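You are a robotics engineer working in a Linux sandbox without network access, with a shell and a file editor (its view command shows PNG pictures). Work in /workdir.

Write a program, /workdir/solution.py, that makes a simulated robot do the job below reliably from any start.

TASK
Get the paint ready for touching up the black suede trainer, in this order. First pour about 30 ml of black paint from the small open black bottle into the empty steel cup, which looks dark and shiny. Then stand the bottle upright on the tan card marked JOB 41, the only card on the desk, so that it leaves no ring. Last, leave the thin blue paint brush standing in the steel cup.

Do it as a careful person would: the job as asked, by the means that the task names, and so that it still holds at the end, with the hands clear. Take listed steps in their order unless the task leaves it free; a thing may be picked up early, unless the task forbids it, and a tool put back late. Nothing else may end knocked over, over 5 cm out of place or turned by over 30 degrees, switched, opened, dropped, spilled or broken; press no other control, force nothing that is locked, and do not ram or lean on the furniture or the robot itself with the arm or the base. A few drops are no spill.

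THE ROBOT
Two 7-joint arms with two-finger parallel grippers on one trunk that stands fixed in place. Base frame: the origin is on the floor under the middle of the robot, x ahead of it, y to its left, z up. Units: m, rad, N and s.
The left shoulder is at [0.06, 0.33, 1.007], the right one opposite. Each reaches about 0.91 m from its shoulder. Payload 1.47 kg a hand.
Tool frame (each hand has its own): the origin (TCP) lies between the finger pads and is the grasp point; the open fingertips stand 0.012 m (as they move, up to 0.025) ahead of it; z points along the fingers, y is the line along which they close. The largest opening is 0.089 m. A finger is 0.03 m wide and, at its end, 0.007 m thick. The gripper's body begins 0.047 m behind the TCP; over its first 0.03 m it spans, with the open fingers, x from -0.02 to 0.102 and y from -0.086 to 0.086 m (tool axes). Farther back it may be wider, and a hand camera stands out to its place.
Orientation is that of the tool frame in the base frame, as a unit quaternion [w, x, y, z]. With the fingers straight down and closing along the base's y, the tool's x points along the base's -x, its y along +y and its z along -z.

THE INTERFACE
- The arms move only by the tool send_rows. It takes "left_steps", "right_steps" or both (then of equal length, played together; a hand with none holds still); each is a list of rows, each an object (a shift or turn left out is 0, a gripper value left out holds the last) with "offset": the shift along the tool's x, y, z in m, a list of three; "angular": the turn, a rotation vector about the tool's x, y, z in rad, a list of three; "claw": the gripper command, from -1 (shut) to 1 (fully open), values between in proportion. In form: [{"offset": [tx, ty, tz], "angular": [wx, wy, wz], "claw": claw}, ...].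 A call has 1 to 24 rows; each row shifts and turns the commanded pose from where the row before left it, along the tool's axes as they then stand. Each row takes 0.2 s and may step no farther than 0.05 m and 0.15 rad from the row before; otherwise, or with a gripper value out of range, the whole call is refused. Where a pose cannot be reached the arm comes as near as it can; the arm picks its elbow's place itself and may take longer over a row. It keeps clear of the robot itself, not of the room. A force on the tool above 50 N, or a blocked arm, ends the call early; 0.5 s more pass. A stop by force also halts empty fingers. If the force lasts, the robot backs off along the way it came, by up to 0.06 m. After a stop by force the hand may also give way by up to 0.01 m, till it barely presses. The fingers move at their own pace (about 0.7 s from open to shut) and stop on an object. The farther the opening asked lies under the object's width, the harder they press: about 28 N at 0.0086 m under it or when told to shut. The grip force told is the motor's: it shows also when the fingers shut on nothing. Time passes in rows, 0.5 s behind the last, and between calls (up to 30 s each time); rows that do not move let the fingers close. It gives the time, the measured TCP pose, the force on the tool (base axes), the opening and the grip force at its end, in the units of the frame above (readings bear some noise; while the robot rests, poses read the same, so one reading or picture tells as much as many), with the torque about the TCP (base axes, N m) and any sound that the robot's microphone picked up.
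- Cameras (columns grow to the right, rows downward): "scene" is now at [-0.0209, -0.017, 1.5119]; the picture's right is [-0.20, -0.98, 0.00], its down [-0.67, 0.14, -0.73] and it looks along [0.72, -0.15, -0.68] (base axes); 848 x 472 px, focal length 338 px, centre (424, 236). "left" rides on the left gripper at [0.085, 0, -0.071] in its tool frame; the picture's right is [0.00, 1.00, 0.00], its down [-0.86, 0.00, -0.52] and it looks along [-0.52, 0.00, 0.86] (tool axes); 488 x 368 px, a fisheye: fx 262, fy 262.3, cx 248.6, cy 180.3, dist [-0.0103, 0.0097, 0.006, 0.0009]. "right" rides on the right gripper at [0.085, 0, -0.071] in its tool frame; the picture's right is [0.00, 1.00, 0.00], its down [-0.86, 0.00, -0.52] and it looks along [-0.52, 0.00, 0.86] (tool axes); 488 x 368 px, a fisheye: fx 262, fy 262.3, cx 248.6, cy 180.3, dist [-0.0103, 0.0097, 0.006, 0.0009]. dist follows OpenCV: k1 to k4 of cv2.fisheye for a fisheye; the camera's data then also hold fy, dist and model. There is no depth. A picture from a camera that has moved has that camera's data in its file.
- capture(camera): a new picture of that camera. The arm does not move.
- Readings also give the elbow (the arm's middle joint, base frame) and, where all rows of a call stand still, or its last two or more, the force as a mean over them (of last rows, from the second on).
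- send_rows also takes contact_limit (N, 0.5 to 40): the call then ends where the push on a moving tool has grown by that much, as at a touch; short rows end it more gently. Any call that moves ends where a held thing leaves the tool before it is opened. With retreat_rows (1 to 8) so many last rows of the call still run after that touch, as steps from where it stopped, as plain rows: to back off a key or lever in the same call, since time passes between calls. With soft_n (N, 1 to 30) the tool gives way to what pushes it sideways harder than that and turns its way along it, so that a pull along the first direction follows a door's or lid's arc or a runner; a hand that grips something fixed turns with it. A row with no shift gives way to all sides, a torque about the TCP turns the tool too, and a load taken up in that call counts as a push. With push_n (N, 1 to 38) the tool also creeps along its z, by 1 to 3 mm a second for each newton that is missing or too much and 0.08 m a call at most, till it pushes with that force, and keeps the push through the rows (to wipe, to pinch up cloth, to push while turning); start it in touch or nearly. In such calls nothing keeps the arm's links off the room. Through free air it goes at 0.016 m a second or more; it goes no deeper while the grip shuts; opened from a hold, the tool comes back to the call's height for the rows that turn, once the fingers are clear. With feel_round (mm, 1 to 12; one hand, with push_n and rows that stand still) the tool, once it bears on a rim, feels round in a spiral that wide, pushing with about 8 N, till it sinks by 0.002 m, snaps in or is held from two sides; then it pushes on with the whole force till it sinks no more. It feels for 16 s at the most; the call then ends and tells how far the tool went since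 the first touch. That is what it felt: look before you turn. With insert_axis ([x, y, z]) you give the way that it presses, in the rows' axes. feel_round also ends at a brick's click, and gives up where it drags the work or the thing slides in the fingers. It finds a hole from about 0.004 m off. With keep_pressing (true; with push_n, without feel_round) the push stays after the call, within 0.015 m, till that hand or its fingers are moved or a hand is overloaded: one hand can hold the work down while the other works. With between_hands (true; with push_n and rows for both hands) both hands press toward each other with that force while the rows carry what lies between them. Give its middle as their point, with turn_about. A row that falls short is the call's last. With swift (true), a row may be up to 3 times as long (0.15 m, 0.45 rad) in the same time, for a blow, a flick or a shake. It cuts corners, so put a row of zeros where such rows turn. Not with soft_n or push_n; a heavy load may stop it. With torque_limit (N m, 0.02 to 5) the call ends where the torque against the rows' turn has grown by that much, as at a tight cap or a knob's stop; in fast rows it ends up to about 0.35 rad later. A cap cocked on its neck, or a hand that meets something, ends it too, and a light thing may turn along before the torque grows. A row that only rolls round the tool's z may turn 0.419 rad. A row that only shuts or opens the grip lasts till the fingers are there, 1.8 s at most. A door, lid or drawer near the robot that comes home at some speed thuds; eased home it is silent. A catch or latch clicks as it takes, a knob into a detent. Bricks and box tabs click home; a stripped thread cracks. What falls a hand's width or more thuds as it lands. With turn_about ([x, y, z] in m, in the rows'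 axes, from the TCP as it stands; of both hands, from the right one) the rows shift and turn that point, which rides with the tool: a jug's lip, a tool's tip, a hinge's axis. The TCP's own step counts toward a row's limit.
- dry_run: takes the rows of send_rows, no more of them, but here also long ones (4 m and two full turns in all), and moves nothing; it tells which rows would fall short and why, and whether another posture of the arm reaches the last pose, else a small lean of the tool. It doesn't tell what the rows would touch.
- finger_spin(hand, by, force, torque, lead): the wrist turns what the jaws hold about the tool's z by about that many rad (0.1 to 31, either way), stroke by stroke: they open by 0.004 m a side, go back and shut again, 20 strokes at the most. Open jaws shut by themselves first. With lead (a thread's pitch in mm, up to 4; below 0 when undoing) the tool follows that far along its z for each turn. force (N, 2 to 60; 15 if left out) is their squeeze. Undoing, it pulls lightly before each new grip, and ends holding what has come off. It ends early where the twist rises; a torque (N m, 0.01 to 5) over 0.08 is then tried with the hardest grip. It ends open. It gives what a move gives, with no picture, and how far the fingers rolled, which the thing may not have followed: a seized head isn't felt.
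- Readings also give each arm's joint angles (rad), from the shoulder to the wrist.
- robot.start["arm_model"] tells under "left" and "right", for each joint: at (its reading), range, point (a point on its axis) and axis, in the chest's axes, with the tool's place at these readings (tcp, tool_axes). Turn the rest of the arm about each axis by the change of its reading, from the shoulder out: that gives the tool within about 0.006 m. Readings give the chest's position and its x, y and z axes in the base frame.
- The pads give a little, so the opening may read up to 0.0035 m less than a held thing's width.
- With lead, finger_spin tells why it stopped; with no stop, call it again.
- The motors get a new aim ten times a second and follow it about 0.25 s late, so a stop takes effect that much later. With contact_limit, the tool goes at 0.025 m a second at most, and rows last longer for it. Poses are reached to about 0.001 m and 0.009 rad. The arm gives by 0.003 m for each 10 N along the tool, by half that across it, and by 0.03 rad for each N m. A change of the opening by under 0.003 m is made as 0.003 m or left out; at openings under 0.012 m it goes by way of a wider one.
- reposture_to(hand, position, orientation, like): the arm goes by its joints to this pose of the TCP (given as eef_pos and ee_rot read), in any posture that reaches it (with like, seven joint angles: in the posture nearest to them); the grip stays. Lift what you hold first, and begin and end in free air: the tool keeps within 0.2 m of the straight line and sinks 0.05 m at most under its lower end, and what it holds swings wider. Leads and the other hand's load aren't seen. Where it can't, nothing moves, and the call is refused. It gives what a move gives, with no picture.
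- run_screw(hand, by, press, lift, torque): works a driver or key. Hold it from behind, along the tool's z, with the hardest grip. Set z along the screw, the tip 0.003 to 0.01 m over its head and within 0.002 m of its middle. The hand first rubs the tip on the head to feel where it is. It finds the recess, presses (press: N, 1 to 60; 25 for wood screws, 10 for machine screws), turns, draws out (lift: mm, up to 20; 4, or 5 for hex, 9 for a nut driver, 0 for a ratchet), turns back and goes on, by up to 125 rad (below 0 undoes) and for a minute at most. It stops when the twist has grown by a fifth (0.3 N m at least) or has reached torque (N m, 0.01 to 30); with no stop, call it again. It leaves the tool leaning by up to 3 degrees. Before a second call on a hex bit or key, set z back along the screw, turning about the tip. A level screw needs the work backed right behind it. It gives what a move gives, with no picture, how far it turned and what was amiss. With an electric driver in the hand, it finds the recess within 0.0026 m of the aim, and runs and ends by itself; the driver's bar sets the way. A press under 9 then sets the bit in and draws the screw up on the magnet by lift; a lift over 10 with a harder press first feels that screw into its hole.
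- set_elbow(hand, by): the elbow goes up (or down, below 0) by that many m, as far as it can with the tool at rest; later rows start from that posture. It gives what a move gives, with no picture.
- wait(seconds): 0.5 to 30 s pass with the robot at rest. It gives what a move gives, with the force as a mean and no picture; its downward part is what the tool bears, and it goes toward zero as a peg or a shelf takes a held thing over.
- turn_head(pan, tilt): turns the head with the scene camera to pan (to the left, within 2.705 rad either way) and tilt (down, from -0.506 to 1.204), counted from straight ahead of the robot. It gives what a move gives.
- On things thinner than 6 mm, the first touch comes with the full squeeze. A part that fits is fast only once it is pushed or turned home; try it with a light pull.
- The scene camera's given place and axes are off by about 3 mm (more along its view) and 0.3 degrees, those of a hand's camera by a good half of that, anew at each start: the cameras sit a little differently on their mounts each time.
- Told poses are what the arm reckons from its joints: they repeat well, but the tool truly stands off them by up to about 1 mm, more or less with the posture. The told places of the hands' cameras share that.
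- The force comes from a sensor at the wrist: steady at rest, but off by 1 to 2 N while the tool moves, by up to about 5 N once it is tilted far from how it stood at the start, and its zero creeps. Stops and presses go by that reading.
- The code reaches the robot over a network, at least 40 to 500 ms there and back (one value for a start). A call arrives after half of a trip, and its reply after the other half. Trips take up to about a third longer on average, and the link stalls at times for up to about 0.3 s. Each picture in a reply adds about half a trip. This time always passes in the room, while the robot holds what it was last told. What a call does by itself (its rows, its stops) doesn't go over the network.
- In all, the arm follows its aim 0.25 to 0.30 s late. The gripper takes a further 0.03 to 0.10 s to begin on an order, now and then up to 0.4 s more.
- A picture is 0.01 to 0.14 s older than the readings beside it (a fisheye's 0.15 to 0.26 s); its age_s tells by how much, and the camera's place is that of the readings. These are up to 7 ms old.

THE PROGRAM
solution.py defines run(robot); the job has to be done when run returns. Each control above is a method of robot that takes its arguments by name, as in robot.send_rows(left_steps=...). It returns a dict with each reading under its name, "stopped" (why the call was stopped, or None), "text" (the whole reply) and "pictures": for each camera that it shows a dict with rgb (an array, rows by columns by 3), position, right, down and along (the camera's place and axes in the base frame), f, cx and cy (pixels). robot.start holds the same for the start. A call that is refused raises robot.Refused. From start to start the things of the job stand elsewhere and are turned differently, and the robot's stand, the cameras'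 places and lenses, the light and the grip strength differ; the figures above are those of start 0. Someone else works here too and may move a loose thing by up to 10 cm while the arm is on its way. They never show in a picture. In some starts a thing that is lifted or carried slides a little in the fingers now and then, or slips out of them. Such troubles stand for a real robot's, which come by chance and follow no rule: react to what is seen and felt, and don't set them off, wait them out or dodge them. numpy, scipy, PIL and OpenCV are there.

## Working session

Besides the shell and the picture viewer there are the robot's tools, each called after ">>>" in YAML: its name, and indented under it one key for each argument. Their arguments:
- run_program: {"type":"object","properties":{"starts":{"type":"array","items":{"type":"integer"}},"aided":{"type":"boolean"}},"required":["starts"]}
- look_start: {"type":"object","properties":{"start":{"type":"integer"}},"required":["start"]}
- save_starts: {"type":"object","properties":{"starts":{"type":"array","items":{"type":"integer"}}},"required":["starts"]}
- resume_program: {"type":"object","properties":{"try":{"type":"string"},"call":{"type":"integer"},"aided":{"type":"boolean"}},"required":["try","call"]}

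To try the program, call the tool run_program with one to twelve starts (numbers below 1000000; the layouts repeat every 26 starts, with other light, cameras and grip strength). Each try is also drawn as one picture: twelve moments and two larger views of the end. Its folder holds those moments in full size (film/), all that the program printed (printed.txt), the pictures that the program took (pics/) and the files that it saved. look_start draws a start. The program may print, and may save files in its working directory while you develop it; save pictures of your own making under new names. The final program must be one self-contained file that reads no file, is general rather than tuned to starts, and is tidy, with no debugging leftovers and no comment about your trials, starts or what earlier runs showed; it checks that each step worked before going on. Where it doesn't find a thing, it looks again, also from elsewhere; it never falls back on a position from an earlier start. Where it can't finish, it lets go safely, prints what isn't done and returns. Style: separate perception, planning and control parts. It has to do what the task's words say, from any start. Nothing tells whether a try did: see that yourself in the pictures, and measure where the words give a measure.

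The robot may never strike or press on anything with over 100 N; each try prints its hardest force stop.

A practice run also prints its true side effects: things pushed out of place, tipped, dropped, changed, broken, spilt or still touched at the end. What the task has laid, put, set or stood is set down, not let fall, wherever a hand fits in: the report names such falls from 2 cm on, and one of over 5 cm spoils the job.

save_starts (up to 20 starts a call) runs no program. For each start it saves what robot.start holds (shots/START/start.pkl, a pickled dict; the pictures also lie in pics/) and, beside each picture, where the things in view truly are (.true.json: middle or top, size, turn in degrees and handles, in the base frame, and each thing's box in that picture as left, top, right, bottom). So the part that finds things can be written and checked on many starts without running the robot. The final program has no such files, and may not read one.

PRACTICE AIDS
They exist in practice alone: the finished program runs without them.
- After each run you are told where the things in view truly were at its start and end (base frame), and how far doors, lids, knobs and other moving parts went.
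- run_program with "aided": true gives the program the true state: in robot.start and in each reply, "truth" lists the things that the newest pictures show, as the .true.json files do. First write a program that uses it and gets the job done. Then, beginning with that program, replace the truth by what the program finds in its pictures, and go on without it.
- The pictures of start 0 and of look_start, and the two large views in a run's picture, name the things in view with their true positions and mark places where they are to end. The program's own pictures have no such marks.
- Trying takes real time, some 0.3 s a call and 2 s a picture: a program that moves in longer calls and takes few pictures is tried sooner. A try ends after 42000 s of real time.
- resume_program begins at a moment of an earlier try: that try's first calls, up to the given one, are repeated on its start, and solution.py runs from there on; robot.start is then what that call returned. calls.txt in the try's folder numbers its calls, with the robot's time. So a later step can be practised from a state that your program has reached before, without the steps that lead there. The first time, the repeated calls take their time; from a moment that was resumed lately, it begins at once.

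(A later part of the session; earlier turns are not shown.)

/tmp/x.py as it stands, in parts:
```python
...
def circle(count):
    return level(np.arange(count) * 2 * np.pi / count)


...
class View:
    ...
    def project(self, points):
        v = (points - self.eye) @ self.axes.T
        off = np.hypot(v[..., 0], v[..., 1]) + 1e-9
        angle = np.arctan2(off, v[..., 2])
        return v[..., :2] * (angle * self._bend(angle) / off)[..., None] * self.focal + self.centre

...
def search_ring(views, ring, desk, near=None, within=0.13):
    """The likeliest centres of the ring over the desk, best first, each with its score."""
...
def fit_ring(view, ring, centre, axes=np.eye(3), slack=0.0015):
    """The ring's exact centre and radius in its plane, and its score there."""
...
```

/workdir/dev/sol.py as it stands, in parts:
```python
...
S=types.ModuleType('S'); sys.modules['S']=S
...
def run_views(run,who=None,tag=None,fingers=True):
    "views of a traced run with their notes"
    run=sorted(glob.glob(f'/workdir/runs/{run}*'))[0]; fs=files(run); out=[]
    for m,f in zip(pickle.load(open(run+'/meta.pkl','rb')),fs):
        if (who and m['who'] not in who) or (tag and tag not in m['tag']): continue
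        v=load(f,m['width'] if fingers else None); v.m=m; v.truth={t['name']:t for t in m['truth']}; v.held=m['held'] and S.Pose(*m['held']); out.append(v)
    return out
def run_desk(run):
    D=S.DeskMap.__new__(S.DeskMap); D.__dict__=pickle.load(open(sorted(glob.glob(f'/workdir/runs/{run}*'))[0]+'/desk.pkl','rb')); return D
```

```bash
cd /workdir; sed -n 1,340p src/d_control.py
```

```text
# ======================================================================================
# Control: one hand
# ======================================================================================

FREE, CARRY, GENTLE, POURING, FEELING = (0.04, 0.12), (0.022, 0.08), (0.01, 0.05), (0.004, 0.018), (0.0015, 0.02)


class Slipped(Trouble):
    """What a hand held has left it."""


class Sliding(Trouble):
    """What a hand holds has slid to a narrower part."""


class NoWay(Trouble):
    """No clear path was found for a move."""


def paced(poses, pace):
    """The path cut into calls, each a list of poses one row apart, eased at both ends.

    pace is the longest shift and turn of a row."""
    lengths = [max(np.linalg.norm(b.p - a.p) / pace[0], np.linalg.norm(a.turn_to(b)) / pace[1], 1e-6)
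               for a, b in zip(poses, poses[1:])]
    marks = np.concatenate([[0], np.cumsum(lengths)])
    calls = int(np.ceil(marks[-1] / 20))
    rows = int(np.ceil(marks[-1] / calls)) + 3
    weights = np.minimum(np.minimum(np.arange(rows) + 1, rows - np.arange(rows)), 4)
    for call in range(calls):
        along = np.interp((call + np.cumsum(weights) / weights.sum()) * marks[-1] / calls, marks, np.arange(len(marks)))
        legs = np.minimum(along.astype(int), len(lengths) - 1)
        yield [poses[leg].toward(poses[leg + 1], at - leg) for leg, at in zip(legs, along)]


def rows_between(poses):
    return [{"offset": a.local(b.p).tolist(), "angular": a.turn_to(b).tolist()} for a, b in zip(poses, poses[1:])]


class Hand:
    """One arm with its gripper and camera. Both hands share the newest readings."""

    def __init__(self, robot, name, readings):
        self.robot, self.name, self.readings = robot, name, readings
        self.chain = Chain(readings["arm_model"][name], np.array(readings["chest position"]))
        self.load_width = None

    def _reading(self, what):
        return np.array(self.readings[f"{self.name}_{what}"], float)

    @property
    def pose(self):
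        return Pose(self._reading("eef_pos"), Rotation.from_quat(np.roll(self._reading("ee_rot"), -1)).as_matrix())

    @property
    def joints(self):
        return self._reading("joint angles")

    @property
    def width(self):
        return float(self._reading("gripper_width"))

    def _call(self, control, **arguments):
        try:
            reply = getattr(self.robot, control)(**arguments)
        except self.robot.Refused as refusal:
            raise Trouble(f"the robot refused {control}: {refusal}") from None
        self.readings.update(reply)
        return reply

    def _send(self, rows, **options):
        return self._call("send_rows", **{f"{self.name}_steps": rows}, **options)["stopped"]

    def _check_load(self):
        if self.load_width is None:
            return
        if self.width < 0.5 * self.load_width:
            self.load_width = None
            raise Slipped(f"the {self.name} hand lost what it held")
        if self.width < self.load_width - 0.004:
            self.load_width = self.width
            raise Sliding(f"the {self.name} hand is losing its hold")

    def can_follow(self, poses):
        reply = self.robot.dry_run(**{f"{self.name}_steps": rows_between([self.pose] + poses)})
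        return "every row is in reach" in reply

    def travel(self, poses, pace, touch=None):
        """Go through the poses; with touch (N), end at a contact and tell whether there was one."""
        for leg in paced([self.pose] + poses, pace):
            stopped = self._send(rows_between([self.pose] + leg), **({"contact_limit": touch} if touch else {}))
            if stopped and self.load_width is not None:
                self.wait(0.8)
            self._check_load()
            if stopped and touch:
                return True
            if stopped:
                raise Trouble(f"the {self.name} hand was stopped: {stopped}")
        if np.linalg.norm(self.pose.p - poses[-1].p) > 0.01:
            raise Trouble(f"the {self.name} hand fell short of its aim")
        return False

    def rise(self, pose):
        """Go up to a pose; where the arm is too short for that, to one nearer to the shoulder."""
        back = -level(self.chain.facing(pose.p))
        ways = ([self.pose.toward(pose, 0.4), pose.shifted(by * back)] for by in (0.0, 0.06, 0.12, 0.2))
        self.travel(next(filter(self.can_follow, ways), [pose]), GENTLE)

    def reposture(self, pose):
        """Swing the empty hand through free air to a pose in an easy posture; where that is refused, go straight."""
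        try:
            self._call("reposture_to", hand=self.name, position=pose.p.tolist(),
                       orientation=np.roll(Rotation.from_matrix(pose.R).as_quat(), 1).tolist(),
                       like=self.chain.easy_posture(pose.p[None], pose.R[None])[0].tolist())
        except Trouble:
            self.travel([pose], FREE)

    def swing_elbow(self, joints):
        """Bring the elbow to where it is with these joints, while the tool stays at rest."""
        rise = float(self.chain.elbow(joints)[2] - self.chain.elbow(self.joints)[2])
        if abs(rise) > 0.02:
            self._call("set_elbow", hand=self.name, by=rise)
            self._check_load()

    def open_to(self, opening):
        self.load_width = None
        self._send([{"claw": min(2 * opening / FULL_OPENING - 1, 1.0)}])

    def grip(self, narrowest, widest):
        """Shut the fingers; tells whether they stopped on something that wide."""
        self._send([{"claw": -1.0}])
        self.load_width = self.width if narrowest < self.width < widest else None
        return self.load_width is not None

    def wait(self, seconds):
        self._call("wait", seconds=seconds)
        self._check_load()

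    def look(self):
        return View(self._call("capture", camera=self.name)["pictures"][self.name], self.pose)

    def look_past_fingers(self, *others):
        return self.look().without(finger_parts(self.width) + list(others))


# ======================================================================================
# Control: the job
# ======================================================================================

TRIES = 4
GRIP_HEIGHT, FETCH_HEIGHT, HIGHEST_GRIP = 0.036, 0.044, 0.052
FETCH_PITCHES = {np.radians(pitch): abs(pitch - 44) / 20 for pitch in (33, 40, 47, 54)}
POUR_PITCHES = {np.radians(pitch): abs(pitch - 42) / 8 for pitch in (37, 42, 47)}
SAFE_TILT, FULLEST_ML, DRAINING = np.radians(42), 70.0, 0.85


class Job:
    """What is known of the things, which hand holds what, and the steps that change that."""

    def __init__(self, robot):
        readings = dict(robot.start)
        self.hands = [Hand(robot, name, readings) for name in SIDES]
        self.desk = self.room = self.card = self.brush = self.bottle = self.cup = None
        self.lost, self.refuted = {"bottle", "cup", "card", "brush"}, []
        self.holder = self.held = self.gripped = self.pinched = None
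        self.poured, self.left_at_most, self.wet = 0.0, FULLEST_ML, False

    # ---- Shared moves ----

    def spheres(self, hand, opening=None):
        """Spheres that fill the hand and what it holds."""
        spheres = hand_spheres(hand.width if opening is None else opening)
        if hand is not self.holder:
            return spheres
        return np.vstack([spheres, bottle_spheres(self.held) if self.held else brush_spheres(self.pinched)])

    def plan(self, hand, options, opening=None, ignoring=()):
        """The best option that the arm confirms it can follow; its elbow is made ready for it."""
        ignoring = [*ignoring, "bottle"] if self.held else ignoring
        for joints in (hand.joints, None):
            for option in ranked(options, hand.chain, self.room, self.spheres(hand, opening), ignoring, hand.pose, joints)[:10]:
                hand.swing_elbow(option.joints)
                if hand.can_follow(option.poses):
                    return option
        raise NoWay(f"the {hand.name} hand has no clear way")

    def rest(self, hand):
        """Take the empty hand up and out of the way, into an easy posture."""
        home = rest_pose(SIDES[hand.name])
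        if np.linalg.norm(hand.pose.p - home.p) > 0.02:
            try:
                hand.travel(self.plan(hand, rest_options(hand.chain, hand.pose, self.desk)).poses, FREE)
            except NoWay:
                hand.rise(hand.pose.raised_to(home.p[2]))
                hand.reposture(home)
        if hand.joints[Chain.FLIPPING].min() < 0:
            hand.reposture(home)

    def nearest_hand(self, *points):
        return min(self.hands, key=lambda hand: max(gap(hand.chain.shoulder, point) for point in points))

    def look_around_load(self, hand):
        return hand.look_past_fingers(*([bottle_outline(self.held)] if self.held else []))

    # ---- Finding things ----

    def note_bottle(self, foot):
        self.bottle = foot
        self.room.track("bottle", foot, BOTTLE_RADIUS, BOTTLE_HEIGHT)

    def note_cup(self, foot):
        self.cup = foot
        self.room.track("cup", foot, CUP_RADIUS, CUP_HEIGHT)

    def likeliest(self, views, ring, least):
        """The foot under the best such ring, rather at a place that no near look has ruled out; or None."""
        sightings = [(all(gap(centre, place) > 0.02 for place in self.refuted), score, centre)
                     for centre, score in search_ring(views, ring, self.desk) if score > least]
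        return at_height(max(sightings, key=lambda sighting: sighting[:2])[2], self.desk.z) if sightings else None

    def survey(self):
        """Map the desk with both empty hands' cameras, from more places until no thing is missing."""
        views = []
        for sweep in range(3):
            for hand in self.hands:
                poses = survey_poses(SIDES[hand.name], sweep)
                hand.open_to(FULL_OPENING)
                hand.reposture(poses[0])
                views.append(hand.look_past_fingers())
                for pose in poses[1:]:
                    hand.travel([pose], FREE)
                    views.append(hand.look_past_fingers())
                hand.travel([rest_pose(SIDES[hand.name])], FREE)
            self.desk = DeskMap(views)
            self.room = Room(self.desk)
            found = {"bottle": self.likeliest(views, MOUTH_EDGE, 0.45), "cup": self.likeliest(views, CUP_RIM, 0.35),
                     "card": find_card(views, self.desk), "brush": find_brush(views, self.desk.z + 0.01)}
            for name in [name for name in self.lost if found[name] is not None]:
                setattr(self, name, found[name])
                self.lost.remove(name)
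            if not self.lost:
                self.note_bottle(self.bottle)
                self.note_cup(self.cup)
                self.room.bare(self.card, self.brush)
                return
        raise Trouble("not found: " + ", ".join(sorted(self.lost)))

    def sight(self, hand, name, near, find):
        """What find makes of a picture of the place, taken from somewhere else each time it makes nothing of it."""
        options = look_options(hand.chain, near, self.desk, self.held, self.pinched)
        for _ in range(TRIES):
            option = self.plan(hand, options)
            hand.travel(option.poses, CARRY if hand is self.holder else FREE)
            found = find(self.look_around_load(hand))
            if found is not None:
                return found
            options = [other for other in options if gap(other.poses[-1].p, option.poses[-1].p) > 0.04]
        self.lost.add(name)
        self.refuted.append(near)
        raise Trouble(f"the {name} was not found")

    def sight_bottle(self, hand):
        self.note_bottle(self.sight(hand, "bottle", self.bottle, lambda view: find_ring(view, BOTTLE_MOUTH, self.desk, self.bottle)))

    def sight_cup(self, hand):
        self.note_cup(self.sight(hand, "cup", self.cup, lambda view: find_ring(view, CUP_RIM, self.desk, self.cup)))

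    # ---- Moving the bottle ----

    def pick_bottle(self, hand, pitch_costs, height):
        """Take the bottle from above and lift it clear of the desk; after a miss, from another side."""
        hand.open_to(BOTTLE_OPENING)
        missed = []
        for _ in range(TRIES):
            options = bottle_pick_options(hand.chain, self.bottle, pitch_costs, height, missed)
            above, grip = self.plan(hand, options, ignoring=["bottle"]).poses
            hand.travel([above], FREE)
            hand.travel([grip.raised_to(self.desk.z + LOOK_HEIGHT)], CARRY)
            foot = find_ring(hand.look_past_fingers(), BOTTLE_MOUTH, self.desk, self.bottle)
            if foot is None:
                hand.travel([above], FREE)
                self.sight_bottle(hand)
                continue
            self.note_bottle(foot)
            if gap(foot, grip.p) < 0.015:
                if self.grip_bottle(hand, Pose(foot + height * UP, grip.R)):
                    return
                missed.append(heading_of(grip.R[:, 2]))
            hand.travel([hand.pose.raised_to(above.p[2])], CARRY)
        self.lost.add("bottle")
        raise Trouble("the bottle could not be gripped")

    def grip_bottle(self, hand, grip):
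        """Come down around the bottle, and if it is still there, grip and lift it; tells whether it did.

        Where the fingers meet something low beside it, they grip a little higher.
        A bottle that slides down to its neck is stood back at once."""
        hand.travel([grip.raised_to(self.desk.z + LOOK_HEIGHT - 0.01)], GENTLE)
        if hand.travel([grip], GENTLE, touch=3.0):
            grip = grip.raised_to(hand.pose.p[2] + 0.005)
            if grip.p[2] > self.desk.z + HIGHEST_GRIP:
                return False
            hand.travel([grip], GENTLE)
        expected = Pose(hand.pose.local(self.bottle), hand.pose.R.T)
        if refit_bottle(hand.look(), expected, np.inf) is None or not hand.grip(0.042, 0.052):
            hand.open_to(BOTTLE_OPENING)
            return False
        self.holder = hand
        self.held = self.gripped = refit_bottle(hand.look(), expected, np.inf) or expected
        with suppress(Sliding):
            hand.travel([grip.raised_to(self.desk.z + CARRY_HEIGHT)], GENTLE)
            return True
        hand.travel([grip], GENTLE, touch=2.5)
        self.release_bottle()
        return False

    def release_bottle(self):
        hand = self.holder
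        self.note_bottle(at_height(hand.pose.world(self.held.p), self.desk.z))
        hand.open_to(BOTTLE_OPENING)
        self.holder = self.held = None
        hand.travel([hand.pose.raised_to(self.desk.z + LOOK_HEIGHT)], GENTLE)

    def check_grip(self, view=None):
        """See how the bottle sits in the fingers now; tells how far its mouth has slid since the last look."""
        before, self.held = self.held, refit_bottle(view or self.holder.look(), self.held) or self.held
        return mouth_shift(before, self.held)

    def plan_to_stand(self, spot, leeway=np.zeros(3)):
        return self.plan(self.holder, bottle_stand_options(self.holder.chain, self.held, spot, leeway))

    def lower_bottle(self, down):
        """Stand the bottle on what lies under it, by touch, and take the hand up."""
        hand = self.holder
        hand.travel([down.shifted(0.04 * UP)], GENTLE)
        if hand.travel([down.shifted(0.012 * UP)], GENTLE, touch=3.0):
            hand.travel([hand.pose.shifted(0.008 * UP)], GENTLE)
        if not hand.travel([down.shifted(-0.015 * UP)], FEELING, touch=2.5) or hand.pose.p[2] > down.p[2] + 0.02:
            raise Trouble("the bottle did not come down on the desk")
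        self.release_bottle()
```

```bash
cd /workdir; sed -n 340,700p src/d_control.py
```

```text
        self.release_bottle()

    def park_bottle(self, taker):
        """Stand the held bottle on a bare spot from which that hand can take it."""
        giver = self.holder
        rated = []
        avoiding = [(self.card.centre, 0.06), (self.brush.at(BRUSH_LENGTH / 2), 0.11)]
        for tried, spot in enumerate(free_spots(self.room, [giver.chain, taker.chain], avoiding)):
            if tried >= (8 if rated else 24):
                break
            putting = ranked(bottle_stand_options(giver.chain, self.held, spot), giver.chain, self.room,
                             self.spheres(giver, BOTTLE_OPENING), ["bottle"], giver.pose)
            taking = ranked(bottle_pick_options(taker.chain, spot, POUR_PITCHES, GRIP_HEIGHT), taker.chain, self.room,
                            hand_spheres(BOTTLE_OPENING), ["bottle"])
            if putting and taking:
                rated.append((min(putting[0].score, taking[0].score) - 0.15 * len(rated), spot))
        for _, spot in sorted(rated, key=lambda entry: -entry[0]):
            with suppress(NoWay):
                giver.travel(self.plan_to_stand(spot).poses[:1], CARRY)
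                self.check_grip()
                above, down = self.plan_to_stand(spot).poses
                giver.travel([above], CARRY)
                return self.lower_bottle(down)
        raise Trouble("there is no free spot for the bottle")

    def set_bottle_aside(self):
        """Free the hand; a bottle that has been poured from goes on the card if it can, as it may leave a ring."""
        if self.wet and "card" not in self.lost:
            with suppress(NoWay):
                return self.stand_on_card()
        if self.held:
            self.park_bottle(self.nearest_hand(self.cup, self.card.centre))

    def pour_pitches(self, hand):
        """The grip's pitches from which this hand can both pour and reach the card, with their costs."""
        costs = {}
        for pitch, cost in POUR_PITCHES.items():
            held = in_hand(pitch, GRIP_HEIGHT)
            spheres = np.vstack([hand_spheres(2 * BOTTLE_RADIUS), bottle_spheres(held)])
            steps = [(pour_options(hand.chain, held, self.cup, np.radians(98)), ["bottle", "cup"]),
                     (bottle_stand_options(hand.chain, held, self.card.centre, self.card.leeway()), ["bottle"])]
            bests = [ranked(options, hand.chain, self.room, spheres, ignoring) for options, ignoring in steps]
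            costs[pitch] = cost - sum(0.5 * best[0].score if best else -3.0 for best in bests)
        return costs

    def hold_bottle(self):
        """Get the bottle into the hand that reaches the cup and the card, if need be by way of the other."""
        pourer = self.nearest_hand(self.cup, self.card.centre)
        other = next(hand for hand in self.hands if hand is not pourer)
        if self.holder is None and gap(pourer.chain.shoulder, self.bottle) > max(gap(other.chain.shoulder, self.bottle), 0.65):
            self.pick_bottle(other, FETCH_PITCHES, FETCH_HEIGHT)
        if self.holder is other:
            self.park_bottle(pourer)
        if self.holder is None:
            self.rest(other)
            self.pick_bottle(pourer, self.pour_pitches(pourer), GRIP_HEIGHT)
        return pourer

    # ---- Step 1: pouring ----

    def view_into_cup(self, shunned):
        """A picture down the cup's far wall, and its heading, which is none of those shunned."""
        hand = self.holder
        option = self.plan(hand, [option for option in gauge_options(hand.chain, self.held, self.cup)
                                  if all(abs(option.detail - heading) > 0.2 for heading in shunned)])
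        hand.travel(option.poses[:1], CARRY)
        hand.travel(option.poses[1:], GENTLE)
        hand.wait(1.5)
        view = hand.look()
        hand.travel(option.poses[:1], GENTLE)
        return view, option.detail

    def read_level(self, most):
        """The ml in the cup; a reading that does not fit what was poured needs a second one that agrees."""
        headings, readings = [], []
        for _ in range(TRIES):
            view, heading = self.view_into_cup(headings)
            self.check_grip(view)
            cup = find_ring(view, CUP_RIM, self.desk, self.cup, 0.03)
            if cup is None:
                self.sight_cup(self.holder)
                continue
            self.note_cup(cup)
            headings.append(heading)
            ml = paint_in_cup(view, cup) if self.wet else 0.0
            if ml is not None:
                if self.poured - 3 < ml < most + 3 or any(abs(ml - other) < 4 for other in readings):
                    return ml
                readings.append(ml)
        raise Trouble("the paint's level in the cup does not show")

    def plan_pour(self, tilt):
        """The best way to tip the bottle that far, or else nearly; and how far that is."""
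        hand = self.holder
        for reachable in tilt - np.radians([0, 4]):
            with suppress(NoWay):
                return self.plan(hand, pour_options(hand.chain, self.held, self.cup, reachable), ignoring=["cup"]).detail, reachable
        raise NoWay("there is no clear way to tip the bottle")

    def let_run(self, pour, now, tilt):
        """Tip on to this tilt and let the paint run; a bottle seen to swing forward in the fingers is eased back.

        Gives the tilt at which the tool ends."""
        hand, aim = self.holder, tilt
        for pause in (0.0, 1.5, 1.5):
            seen = refit_bottle(hand.look(), self.held, least=0.3) or self.held
            swing = tilt_of(hand.pose, seen) - tilt_of(hand.pose, self.held)
            if tilt - swing < aim - 0.035:
                aim = tilt - swing
            if aim != now:
                hand.travel(pour.between(now, aim), POURING if aim > now else CARRY)
            now = aim
            if pause:
                hand.wait(pause)
        return now

    def tip_bottle(self, tilt, wary):
        """Tip the bottle over the cup, let the paint run and tip it back; gives the tool's pose as the paint ran.

        If wary, it turns back before any paint flows where the cup or the grip has shifted, and gives None."""
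        hand, deepest = self.holder, None
        pour, tilt = self.plan_pour(tilt)
        hand.travel([pour.at(POUR_TILTS[0])], CARRY)
        hand.travel(pour.between(POUR_TILTS[0], SAFE_TILT), GENTLE)
        view = hand.look()
        held, cup = refit_bottle(view, self.held) or self.held, find_ring(view, CUP_RIM, self.desk, self.cup, 0.03)
        steady = np.linalg.norm(held.turn_to(self.held)) < 0.06 and cup is not None and gap(cup, self.cup) < 0.008
        if steady or not wary:
            self.wet, onset = True, max(min(tilt_to_keep(self.left_at_most), tilt) - 0.12, SAFE_TILT)
            hand.travel(pour.between(SAFE_TILT, onset), GENTLE)
            hand.travel(pour.between(onset, tilt - 0.1), POURING)
            tilt = self.let_run(pour, tilt - 0.1, tilt)
            deepest = hand.pose
            hand.travel(pour.between(tilt, tilt - 0.25), GENTLE)
            hand.wait(1.5)
            hand.travel(pour.between(tilt - 0.25, SAFE_TILT), GENTLE)
        hand.travel(pour.between(SAFE_TILT, POUR_TILTS[0]), GENTLE)
        return deepest

    def pour(self):
        """Pour in portions that stop short of the amount, reading the cup's level after each.

        A bottle that has swung in the fingers meanwhile is taken to have kept more rather than less."""
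        self.sight_cup(self.hold_bottle())
        most, deepest, regrips, halts = FULLEST_ML, None, 0, 0
        for rounds_left in range(3 * TRIES, -1, -1):
            before, most = self.held, self.read_level(most)
            kept = max(bottle_keeps(tilt_of(deepest, held)) for held in (before, self.held)) if deepest else np.inf
            self.left_at_most = min(self.left_at_most - (most - self.poured), kept)
            self.poured, missing, deepest = most, WANTED_ML - most, None
            emptied = self.left_at_most < 1.0 or not rounds_left
            if missing < (5.0 if emptied else 2.0):
                print(f"About {self.poured:.0f} ml are in the cup.")
                return
            if emptied:
                break
            if mouth_shift(self.gripped, self.held) > (0.022 if self.wet else 0.006) and regrips < 2:
                regrips += 1
                self.set_bottle_aside()
                self.sight_cup(self.hold_bottle())
                continue
            portion = missing / DRAINING if self.wet else missing
            deepest = self.tip_bottle(tilt_to_keep(self.left_at_most - portion), wary=halts < 2)
            most, halts = (most + portion + 4.0, 0) if deepest else (most, halts + 1)
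        raise Trouble(f"only {self.poured:.0f} ml are in the cup")

    # ---- Step 2: the card ----

    def stand_on_card(self):
        for _ in range(TRIES):
            hand = self.hold_bottle()
            near = self.card.centre
            self.card = self.sight(hand, "card", near, lambda view: find_card([view], self.desk, near))
            self.check_grip()
            option = self.plan_to_stand(self.card.centre, self.card.leeway())
            above, down = option.poses
            hand.travel([above], CARRY)
            hand.travel([down.shifted(0.04 * UP)], GENTLE)
            view = hand.look()
            self.check_grip(view)
            down = option.detail(self.held)
            if (card_has_moved(view.without(finger_parts(hand.width) + [bottle_outline(self.held)]), self.card)
                    or not hand.can_follow([down, down.raised_to(self.desk.z + LOOK_HEIGHT)])):
                hand.travel([above], CARRY)
                continue
            self.lower_bottle(down)
            foot = find_ring(hand.look_past_fingers(), BOTTLE_MOUTH, self.desk, self.bottle)
            if foot is None:
                hand.travel([above], CARRY)
                self.sight_bottle(hand)
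            else:
                self.note_bottle(foot)
            if self.card.margin(self.bottle) > BOTTLE_RADIUS:
                self.rest(hand)
                return
        raise Trouble("the bottle does not stand on the card")

    # ---- Step 3: the brush ----

    def pick_brush(self):
        """Take the brush with the hand that can best bring it on to the cup."""
        def rating(hand):
            options = ranked(brush_pick_options(hand.chain, self.brush, self.cup), hand.chain, self.room,
                             hand_spheres(BRUSH_OPENING), (), hand.pose, hand.joints)
            return options[0].score if options else -np.inf

        hand = max(self.hands, key=rating)
        for _ in range(TRIES):
            self.brush = self.sight(hand, "brush", self.brush.at(BRUSH_LENGTH / 2), lambda view: find_brush([view], self.brush.butt[2]))
            option = self.plan(hand, brush_pick_options(hand.chain, self.brush, self.cup), BRUSH_OPENING)
            hand.travel(option.poses[:2], FREE)
            hand.open_to(0.04)
            blocked = hand.travel([option.poses[2].shifted(0.04 * UP)], GENTLE, touch=4.0)
            brush = None if blocked else refit_brush(hand.look_past_fingers(), self.brush)
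            pinched = brush is not None and self.pinch_brush(hand, brush, brush_grip(brush, *option.detail))
            hand.travel([option.poses[1]], GENTLE)
            if pinched:
                return
        self.lost.add("brush")
        raise Trouble("the brush could not be gripped")

    def pinch_brush(self, hand, brush, grip):
        """Feel for what the brush lies on and pinch its handle there; tells whether it did."""
        hand.open_to(BRUSH_OPENING)
        hand.travel([grip.shifted(0.03 * UP), grip.shifted(0.012 * UP)], GENTLE, touch=3.0)
        hand.travel([grip.shifted(-0.012 * UP)], FEELING, touch=1.5)
        if not hand.grip(0.0015, 0.011):
            hand.open_to(BRUSH_OPENING)
            return False
        way = unit(brush.seen_from(grip).way * [1, 0, 1])
        self.holder, self.brush, self.pinched = hand, brush, Brush(PINCH_AT - BRUSH_GRIP * way, way)
        return True

    def check_pinch(self):
        """See how the brush sits in the fingers now; tells how far its tip has swung since the last look."""
        before, self.pinched = self.pinched, pinched_brush(self.holder.look()) or self.pinched
        return abs(self.pinched.at(BRUSH_LENGTH)[2] - before.at(BRUSH_LENGTH)[2])

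    def release_brush(self):
        hand = self.holder
        hand.open_to(0.03)
        self.holder = self.pinched = None
        hand.travel([hand.pose.shifted(0.06 * (0.3 * UP - hand.pose.R[:, 2]))], GENTLE)
        hand.travel([hand.pose.raised_to(self.desk.z + TRANSIT_HEIGHT)], CARRY)

    def lay_brush_back(self):
        poses = self.plan(self.holder, brush_back_options(self.pinched, self.brush)).poses
        self.holder.travel(poses[:2], CARRY)
        self.holder.travel([poses[2].shifted(-0.012 * UP)], GENTLE, touch=2.0)
        self.release_brush()

    def stand_brush(self):
        def standing(view):
            cup = find_ring(view, CUP_RIM, self.desk, self.cup)
            return cup if cup is not None and brush_stands_in(view, cup) else None

        if self.holder is None:
            self.pick_brush()
        hand = self.holder
        self.check_pinch()
        self.sight_cup(hand)
        for _ in range(TRIES):
            poses = self.plan(hand, brush_cup_options(hand.chain, self.pinched, self.cup), ignoring=["cup"]).poses
            hand.travel(poses[:1], CARRY)
            hand.travel(poses[1:2], CARRY)
            if self.check_pinch() < 0.006:
                break
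        hand.travel(poses[2:], GENTLE, touch=2.0)
        if hand.pose.world(self.pinched.at(BRUSH_LENGTH))[2] > self.desk.z + 0.03:
            raise Trouble("the brush did not go down into the cup")
        self.release_brush()
        self.room.track("brush", self.cup, 0.05, BRUSH_LENGTH)
        hand.open_to(BOTTLE_OPENING)
        if standing(hand.look_past_fingers()) is None:
            self.sight(hand, "brush", self.cup - 0.05 * level(hand.chain.facing(self.cup)), standing)
        self.rest(hand)

    # ---- Going on after trouble ----

    def withdraw(self):
        """Take the hands up into free air, a held bottle upright."""
        for hand in sorted(self.hands, key=lambda hand: hand is not self.holder) if self.desk else []:
            pose = hand.pose.raised_to(self.desk.z + TRANSIT_HEIGHT)
            hand.rise(righted(pose, self.held) if hand is self.holder and self.held else pose)

    def clear_hands(self):
        if self.held:
            self.set_bottle_aside()
        elif self.pinched:
            self.lay_brush_back()
        for hand in self.hands if self.desk else []:
            self.rest(hand)

    def goes_through(self, *actions):
        """Do the actions in turn; tells whether all went well."""
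        try:
            for action in actions:
                action()
            return True
        except Trouble as trouble:
            print(f"Trouble: {trouble}.")
            if isinstance(trouble, Slipped):
                self.lost.add("bottle" if self.held else "brush")
                self.holder = self.held = self.pinched = None
            return False

    def attempt(self, step):
        """Do a step. After trouble try again as things are held, and then with free hands and a new survey."""
        for failures in range(TRIES):
            actions = [self.withdraw] if failures else []
            if self.lost or failures > (1 if self.holder else 0):
                actions += [self.clear_hands, self.survey]
            if self.goes_through(*actions, step):
                return True
        return False


def run(robot):
    job = Job(robot)
    steps = {"pour the paint into the cup": job.pour,
             "stand the bottle on the card": job.stand_on_card,
             "stand the brush in the cup": job.stand_brush}
    for done, step in enumerate(steps.values()):
        if not job.attempt(step):
            if not any(job.goes_through(job.withdraw, job.clear_hands) for _ in range(2)):
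                print("The hands could not be cleared safely.")
            print("Not done: " + "; ".join(list(steps)[done:]) + ".")
            return
    print("Done.")
```

```bash
cd /workdir; cat dev/sol.py dev/trace.py dev/calib.py; sed -n 205,222p src/b_perception.py
```

```text
import glob,json,cv2,numpy as np,sys,types
S=types.ModuleType('S'); sys.modules['S']=S
for f in sorted(glob.glob('/workdir/src/*.py')): exec(compile(open(f).read(),f,'exec'),S.__dict__)
M=np.array([[0,1,0],[-0.8562,0,-0.5165],[-0.5165,0,0.8562]])
def load(png,opening=0.0888,extra=[]):
    d=json.load(open(png[:-4]+'.json')); d['rgb']=cv2.imread(png)[...,::-1].copy()
    R=np.array([d['right'],d['down'],d['along']]).T@M; R=S.Rotation.from_matrix(R).as_matrix()
    v=S.View(d,S.Pose(np.array(d['position'])-R@S.CAMERA_AT,R))
    if opening is not None: v=v.without(S.finger_parts(opening)+extra)
    v.name=png; return v
def files(run): return sorted(glob.glob(run+'/pics/*.png'),key=lambda f:(int(f.split('/')[-1].split('_')[0]),f))[3:]
def views(run,**k): return [load(f,**k) for f in files(run)]
np.set_printoptions(precision=4,suppress=True,linewidth=200)
import pickle
def run_views(run,who=None,tag=None,fingers=True):
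    "views of a traced run with their notes"
    run=sorted(glob.glob(f'/workdir/runs/{run}*'))[0]; fs=files(run); out=[]
    for m,f in zip(pickle.load(open(run+'/meta.pkl','rb')),fs):
        if (who and m['who'] not in who) or (tag and tag not in m['tag']): continue
        v=load(f,m['width'] if fingers else None); v.m=m; v.truth={t['name']:t for t in m['truth']}; v.held=m['held'] and S.Pose(*m['held']); out.append(v)
    return out
def run_desk(run):
    D=S.DeskMap.__new__(S.DeskMap); D.__dict__=pickle.load(open(sorted(glob.glob(f'/workdir/runs/{run}*'))[0]+'/desk.pkl','rb')); return D
# ---- development only ----
import pickle, traceback, json
LOG=open('log.txt','w')
def log(*a): print(*a,file=LOG,flush=True)
np.set_printoptions(precision=4,suppress=True,linewidth=200)
NV=[0]; TAG=['']
_call=Hand._call
NC=[0]
def call(self,control,**k):
    NC[0]+=1
    if NC[0]>900: raise RuntimeError('watchdog')
    r=_call(self,control,**k)
    if control!='capture':
        log(f"{r['time_s']:.1f} {self.name[0]} {control} p{self.pose.p} w{self.width:.4f} F{r.get(self.name+'_mean force') or r[self.name+'_wrist_force']} q{np.round(self.joints,2)}",r['stopped'] or '', *[v for k,v in r.items() if 'sound' in k or 'heard' in k])
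        if r['stopped'] and 'as was asked' not in r['stopped']: log('   TEXT',r['text'][:700])
    return r
Hand._call=call
_look=Hand.look
def look(self):
    v=_look(self); import inspect
    who=[f.function for f in inspect.stack()[1:5] if not f.function.startswith(('look_past','<')) and f.function!='look'][0]
    NV[0]+=1; t=self.readings.get('truth') or []
    log(f'  VIEW {NV[0]+2} {self.name} {who} {TAG[0]}',*[f"{x['name']}{x['centre']}t{x.get('tilt')}" for x in t if x['name'] in('black paint bottle','steel cup','paint brush') and who!='survey'])
    META.append(dict(n=NV[0]+2,hand=self.name,who=who,tag=TAG[0],width=self.width,truth=t,t=self.readings['time_s'],held=None if JOB[0].held is None else (JOB[0].held.p,JOB[0].held.R),cup=JOB[0].cup,z=JOB[0].desk and JOB[0].desk.z))
    return v
META=[]; JOB=[None]
Hand.look=look
_can=Hand.can_follow
def can(self,poses):
    ok=_can(self,poses)
    if not ok: log('  DRY no',self.robot.dry_run(**{f"{self.name}_steps": rows_between([self.pose] + poses)})['text'][:400])
    return ok
Hand.can_follow=can
def wrap(name,show):
    f=globals()[name]
    def g(*a,**k):
        r=f(*a,**k); log('  ',name,show(r,*a) if r is not None else None); return r
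    globals()[name]=g
wrap('find_ring',lambda r,*a:r); wrap('find_card',lambda r,*a:r); wrap('find_brush',lambda r,*a:r); wrap('refit_brush',lambda r,*a:r)
wrap('refit_bottle',lambda r,v,h,*a:((r.world(BOTTLE_HEIGHT*UP)*1000).round(1),'tilt',round(float(np.degrees(np.arccos(min(1,(v.tool.R@r.R)[2,2])))),1),v.tool.world(r.world(0.037*UP))))
wrap('paint_in_cup',lambda r,*a:r); wrap('card_has_moved',lambda r,*a:r)
wrap('pinched_brush',lambda r,*a:(r.butt,round(float(np.degrees(np.arcsin(r.way[2]))),1))); wrap('brush_stands_in',lambda r,*a:r)
wrap('ranked',lambda r,*a:(len(r),len(a[0]),round(float(r[0].score),2) if r else None))
_rl=Job.read_level
def rl(self,most):
    ml=_rl(self,most); log('GAUGE',round(ml,1),'most',round(most,1)); print('gauge',round(ml,1),'t',round(self.hands[0].readings['time_s'])); return ml
Job.read_level=rl
_tb=Job.tip_bottle
def tb(self,tilt,wary):
    log('DIP',round(np.degrees(tilt),1)); r=_tb(self,tilt,wary); print('dip',round(np.degrees(tilt),1),r is not None); return r
Job.tip_bottle=tb
_init=Job.__init__
def init(self,robot): _init(self,robot); JOB[0]=self
Job.__init__=init
_ti=Trouble.__init__
def ti(self,*a): _ti(self,*a); log('TROUBLE',*a,[f.name for f in traceback.extract_stack()[-6:-1]])
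Trouble.__init__=ti
_run=run
def run(robot):
    try: _run(robot)
    finally:
        pickle.dump(META,open('meta.pkl','wb'))
        if JOB[0].desk: pickle.dump({k:(v.astype(np.float32) if getattr(v,'dtype',0)==float and v.ndim else v) for k,v in JOB[0].desk.__dict__.items()},open('desk.pkl','wb'))
def dump_cup(job):
    hand=job.nearest_hand(job.cup); job.sight_cup(hand); hand.open_to(0.08)
    opts=bottle_pick_options(hand.chain,job.cup,{np.radians(37):0.0,np.radians(42):0.2},0.062)
    above,grip=job.plan(hand,opts,ignoring=['cup']).poses
    hand.travel([above],FREE); hand.travel([grip.raised_to(job.desk.z+0.13)],CARRY); hand.travel([grip],GENTLE); hand.grip(0.04,0.06)
    job.holder=hand; job.held=Pose(hand.pose.local(job.cup+0.018*UP),hand.pose.R.T)
    hand.travel([grip.raised_to(job.desk.z+0.2)],GENTLE)
    for t in (110,104,99):
        with suppress(NoWay):
            pour,tilt=job.plan_pour(np.radians(t)); break
    hand.travel([pour.at(POUR_TILTS[0])],CARRY); hand.travel(pour.between(POUR_TILTS[0],tilt),GENTLE); hand.wait(12); hand.look(); print('dumped at',round(np.degrees(tilt)))
def sweep(job,tag):
    hand=job.holder
    for k in (2,5,8,11):
        with suppress(NoWay):
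            o=job.plan(hand,gauge_options(hand.chain,job.held,job.cup)[k:k+1])
            hand.travel(o.poses[:1],CARRY); hand.travel(o.poses[1:],GENTLE); hand.wait(1.5)
            TAG[0]=f'{tag}{k}'; v=hand.look(); TAG[0]=''; hand.travel(o.poses[:1],GENTLE); job.check_grip(v)
def run(robot):
    global WANTED_ML
    WANTED_ML=26.0
    job=Job(robot)
    try:
        job.attempt(lambda:(job.sight_cup(job.hold_bottle()),job.read_level(70),sweep(job,'E')))
        job.attempt(job.pour); sweep(job,'F'); job.attempt(job.stand_on_card); dump_cup(job)
    finally:
        pickle.dump(META,open('meta.pkl','wb'))
        pickle.dump({k:(v.astype(np.float32) if getattr(v,'dtype',0)==float and v.ndim else v) for k,v in JOB[0].desk.__dict__.items()},open('desk.pkl','wb'))
    likeness(at, width) tells from -1 to 1 how much spots look like its edge;
    at(d) gives the shade and the blueness d farther out, and width is that of the picture's blur."""
    radius: float
    height: float
    likeness: Callable
    sure: float


def bright_line(at, width):
    inner, middle, outer = at(-width)[0], at(0.0)[0], at(width)[0]
    return np.tanh((middle - 0.65 * np.maximum(inner, outer) - 0.35 * np.minimum(inner, outer)) / 0.15)


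def navy_lip(at, width):
    """A dark, bluish lip around a hole that is black, or bright where the paint mirrors a lamp."""
    edge = at(width)[0] - at(-width)[0]
    lip, hole = at(0.002 + width / 2), at(-0.003 - width / 2)
    likeness = 0.45 * np.tanh(np.maximum(edge, -0.25 * edge) / 0.5) + 0.55 * np.tanh((lip[1] - hole[1]) / 0.08)
```

```bash
cd /workdir; ls runs | grep 035; grep -n "VIEW\|find_ring\|paint_in\|TROUBLE\|GAUGE" runs/035_start233/log.txt | sed -n 20,90p | cut -c1-220; ls runs/035_start233/pics | grep png | sed -n 30,42p
```

```text
035_start209
035_start210
035_start212
035_start217
035_start220
035_start221
035_start228
035_start232
035_start233
035_start241
49:   find_ring [0.5577 0.3373 0.7003]
52:  VIEW 22 left grip_bottle  black paint bottle[0.557, 0.34, 0.737]t0 steel cup[0.691, -0.417, 0.746]t0 paint brush[0.558, 0.067, 0.712]t22
55:  VIEW 23 left grip_bottle  black paint bottle[0.556, 0.339, 0.737]t0 steel cup[0.691, -0.417, 0.746]t0 paint brush[0.558, 0.067, 0.712]t22
78:  VIEW 24 left check_grip  black paint bottle[0.492, -0.291, 0.894]t0 steel cup[0.691, -0.417, 0.746]t0 paint brush[0.558, 0.067, 0.712]t22
103:  VIEW 25 right pick_bottle  black paint bottle[0.495, -0.291, 0.737]t0 steel cup[0.691, -0.417, 0.746]t0 paint brush[0.558, 0.067, 0.712]t22
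104:   find_ring [ 0.4951 -0.2898  0.7003]
107:  VIEW 26 right grip_bottle  black paint bottle[0.495, -0.291, 0.737]t0 steel cup[0.691, -0.417, 0.746]t0 paint brush[0.558, 0.067, 0.712]t22
110:  VIEW 27 right grip_bottle  black paint bottle[0.495, -0.291, 0.737]t0 steel cup[0.691, -0.417, 0.746]t0 paint brush[0.558, 0.067, 0.712]t22
116:  VIEW 28 right look_around_load  black paint bottle[0.619, -0.518, 0.901]t0 steel cup[0.691, -0.417, 0.746]t0 paint brush[0.558, 0.067, 0.712]t22
117:   find_ring [ 0.6913 -0.4145  0.7003]
122:  VIEW 29 right view_into_cup  black paint bottle[0.648, -0.472, 0.796]t0 steel cup[0.691, -0.417, 0.746]t0 paint brush[0.558, 0.067, 0.712]t22
125:   find_ring [ 0.6918 -0.4157  0.7003]
126:GAUGE 0.0 most 70
133:  VIEW 30 right sweep E2 black paint bottle[0.668, -0.351, 0.8]t0 steel cup[0.691, -0.417, 0.746]t0 paint brush[0.558, 0.067, 0.712]t22
141:  VIEW 31 right sweep E5 black paint bottle[0.628, -0.39, 0.8]t3 steel cup[0.691, -0.417, 0.746]t0 paint brush[0.558, 0.067, 0.712]t22
148:  VIEW 32 right sweep E8 black paint bottle[0.627, -0.443, 0.799]t1 steel cup[0.691, -0.417, 0.746]t0 paint brush[0.558, 0.067, 0.712]t22
159:TROUBLE the right hand has no clear way ['attempt', 'goes_through', '<lambda>', 'sweep', 'plan']
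163:  VIEW 33 right look_around_load  black paint bottle[0.573, -0.444, 0.902]t0 steel cup[0.691, -0.417, 0.746]t0 paint brush[0.558, 0.067, 0.712]t22
164:   find_ring [ 0.6892 -0.4149  0.7003]
169:  VIEW 34 right view_into_cup  black paint bottle[0.62, -0.425, 0.8]t0 steel cup[0.691, -0.417, 0.746]t0 paint brush[0.558, 0.067, 0.712]t22
172:   find_ring None
176:  VIEW 35 right look_around_load  black paint bottle[0.57, -0.401, 0.906]t1 steel cup[0.691, -0.417, 0.746]t0 paint brush[0.558, 0.067, 0.712]t22
177:   find_ring [ 0.6873 -0.4164  0.7003]
182:  VIEW 36 right view_into_cup  black paint bottle[0.62, -0.407, 0.8]t1 steel cup[0.691, -0.417, 0.746]t0 paint brush[0.558, 0.067, 0.712]t22
185:   find_ring None
188:  VIEW 37 right look_around_load  black paint bottle[0.568, -0.402, 0.904]t1 steel cup[0.691, -0.417, 0.746]t0 paint brush[0.558, 0.067, 0.712]t22
189:   find_ring [ 0.6865 -0.4163  0.7003]
194:  VIEW 38 right view_into_cup  black paint bottle[0.619, -0.407, 0.801]t1 steel cup[0.691, -0.417, 0.746]t0 paint brush[0.558, 0.067, 0.712]t22
197:   find_ring None
200:  VIEW 39 right look_around_load  black paint bottle[0.567, -0.402, 0.905]t1 steel cup[0.691, -0.417, 0.746]t0 paint brush[0.558, 0.067, 0.712]t22
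201:   find_ring [ 0.6871 -0.416   0.7003]
206:  VIEW 40 right view_into_cup  black paint bottle[0.619, -0.407, 0.801]t1 steel cup[0.691, -0.417, 0.746]t0 paint brush[0.558, 0.067, 0.712]t22
209:   find_ring None
212:  VIEW 41 right look_around_load  black paint bottle[0.568, -0.401, 0.904]t1 steel cup[0.691, -0.417, 0.746]t0 paint brush[0.558, 0.067, 0.712]t22
213:   find_ring [ 0.6873 -0.4159  0.7003]
214:TROUBLE the paint's level in the cup does not show ['attempt', 'goes_through', 'pour', 'rl', 'read_level']
220:  VIEW 42 right look_around_load  black paint bottle[0.569, -0.401, 0.904]t1 steel cup[0.691, -0.417, 0.746]t0 paint brush[0.558, 0.067, 0.712]t22
221:   find_ring [ 0.687  -0.4164  0.7003]
226:  VIEW 43 right view_into_cup  black paint bottle[0.62, -0.406, 0.8]t1 steel cup[0.691, -0.417, 0.746]t0 paint brush[0.558, 0.067, 0.712]t22
229:   find_ring None
232:  VIEW 44 right look_around_load  black paint bottle[0.567, -0.401, 0.905]t1 steel cup[0.691, -0.417, 0.746]t0 paint brush[0.558, 0.067, 0.712]t22
233:   find_ring [ 0.6867 -0.4163  0.7003]
238:  VIEW 45 right view_into_cup  black paint bottle[0.619, -0.406, 0.801]t1 steel cup[0.691, -0.417, 0.746]t0 paint brush[0.558, 0.067, 0.712]t22
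241:   find_ring None
244:  VIEW 46 right look_around_load  black paint bottle[0.568, -0.401, 0.905]t1 steel cup[0.691, -0.417, 0.746]t0 paint brush[0.558, 0.067, 0.712]t22
245:   find_ring [ 0.6871 -0.4165  0.7003]
250:  VIEW 47 right view_into_cup  black paint bottle[0.62, -0.406, 0.801]t1 steel cup[0.691, -0.417, 0.746]t0 paint brush[0.558, 0.067, 0.712]t22
253:   find_ring None
256:  VIEW 48 right look_around_load  black paint bottle[0.568, -0.402, 0.905]t1 steel cup[0.691, -0.417, 0.746]t0 paint brush[0.558, 0.067, 0.712]t22
257:   find_ring [ 0.6868 -0.4164  0.7003]
262:  VIEW 49 right view_into_cup  black paint bottle[0.619, -0.406, 0.802]t1 steel cup[0.691, -0.417, 0.746]t0 paint brush[0.558, 0.067, 0.712]t22
265:   find_ring None
268:  VIEW 50 right look_around_load  black paint bottle[0.567, -0.402, 0.904]t1 steel cup[0.691, -0.417, 0.746]t0 paint brush[0.558, 0.067, 0.712]t22
269:   find_ring [ 0.6869 -0.4161  0.7003]
270:TROUBLE the paint's level in the cup does not show ['attempt', 'goes_through', 'pour', 'rl', 'read_level']
291:  VIEW 51 right check_grip  black paint bottle[0.495, -0.326, 0.905]t1 steel cup[0.691, -0.417, 0.746]t0 paint brush[0.558, 0.067, 0.712]t22
315:  VIEW 52 left survey 
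317:  VIEW 53 left survey 
319:  VIEW 54 left survey 
321:  VIEW 55 left survey 
323:  VIEW 56 left survey 
325:  VIEW 57 left survey 
327:  VIEW 58 left survey 
329:  VIEW 59 left survey 
331:  VIEW 60 left survey 
335:  VIEW 61 right survey 
337:  VIEW 62 right survey 
339:  VIEW 63 right survey 
341:  VIEW 64 right survey 
343:  VIEW 65 right survey 
345:  VIEW 66 right survey 
113_right.png
122_right.png
130_right.png
137_right.png
152_right.png
158_right.png
163_right.png
169_right.png
173_right.png
179_right.png
183_right.png
188_right.png
193_right.png
```

```bash
cd /workdir/dev; cat > t70.py <<'E'
from sol import *
vs=run_views('035_start233',who=['view_into_cup','sweep','look_around_load'],fingers=False)
desk=run_desk('035_start233')
sel=[v for v in vs if v.m['n'] in (29,31,32,33,34,36,37,38)]
ims=[]
for v in sel:
    im=np.clip(v.rgb,0,255).astype(np.uint8)[...,::-1].copy()
    cup=np.array([0.6915,-0.4157,0.7003])
    c=v.project(cup+S.CUP_HEIGHT*S.UP+S.RIM_RADIUS*S.circle(24))
    for p in c: cv2.circle(im,tuple(np.int32(p)),1,(0,0,255),-1)
    r=S.search_ring([v],S.CUP_RIM,desk,v.m['cup'],0.03)
    print(v.m['n'],v.m['who'],v.eye,[(c,round(s,2),round(S.fit_ring(v,S.CUP_RIM,c)[2],2)) for c,s in r], S.fit_ring(v,S.CUP_RIM,cup+S.CUP_HEIGHT*S.UP))
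    cv2.putText(im,str(v.m['n']),(5,20),0,0.7,(0,255,0),2); ims.append(im)
cv2.imwrite('/workdir/dev/o.png',np.vstack([np.hstack(ims[:4]),np.hstack(ims[4:8])]))
E
timeout 200 python3 t70.py
```

```text
29 view_into_cup [ 0.6513 -0.4669  0.9065] [(array([ 0.6923, -0.4155,  0.7923]), 0.59, np.float64(0.76))] (array([ 0.6918, -0.4157,  0.7923]), np.float64(0.026335634862054664), np.float64(0.7613955140113831))
31 sweep [ 0.6272 -0.3885  0.9062] [] (array([ 0.6891, -0.4133,  0.7923]), np.float64(0.02689999858526956), np.float64(0.09875594824552536))
32 sweep [ 0.6295 -0.4396  0.9065] [(array([ 0.6898, -0.4157,  0.7923]), 0.37, np.float64(0.79))] (array([ 0.6898, -0.4157,  0.7923]), np.float64(0.02544821952060657), np.float64(0.7947546243667603))
33 look_around_load [ 0.5775 -0.4417  1.0095] [(array([ 0.6898, -0.4147,  0.7923]), 0.66, np.float64(0.9))] (array([ 0.6893, -0.415 ,  0.7923]), np.float64(0.025730950148481164), np.float64(0.9037057161331177))
34 view_into_cup [ 0.6238 -0.4235  0.9064] [] (array([ 0.6891, -0.4156,  0.7923]), np.float64(0.025175373671627078), np.float64(0.7958225011825562))
36 view_into_cup [ 0.6219 -0.4071  0.9062] [] (array([ 0.6901, -0.4165,  0.7923]), np.float64(0.02713322793037108), np.float64(0.03254543989896774))
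37 look_around_load [ 0.5704 -0.402   1.01  ] [(array([ 0.6863, -0.4164,  0.7923]), 0.6, np.float64(0.95))] (array([ 0.6895, -0.4181,  0.7923]), np.float64(0.027699990313314556), np.float64(0.03365393728017807))
38 view_into_cup [ 0.6208 -0.4073  0.9066] [] (array([ 0.6901, -0.4167,  0.7923]), np.float64(0.02689999722546663), np.float64(0.05035534128546715))
```

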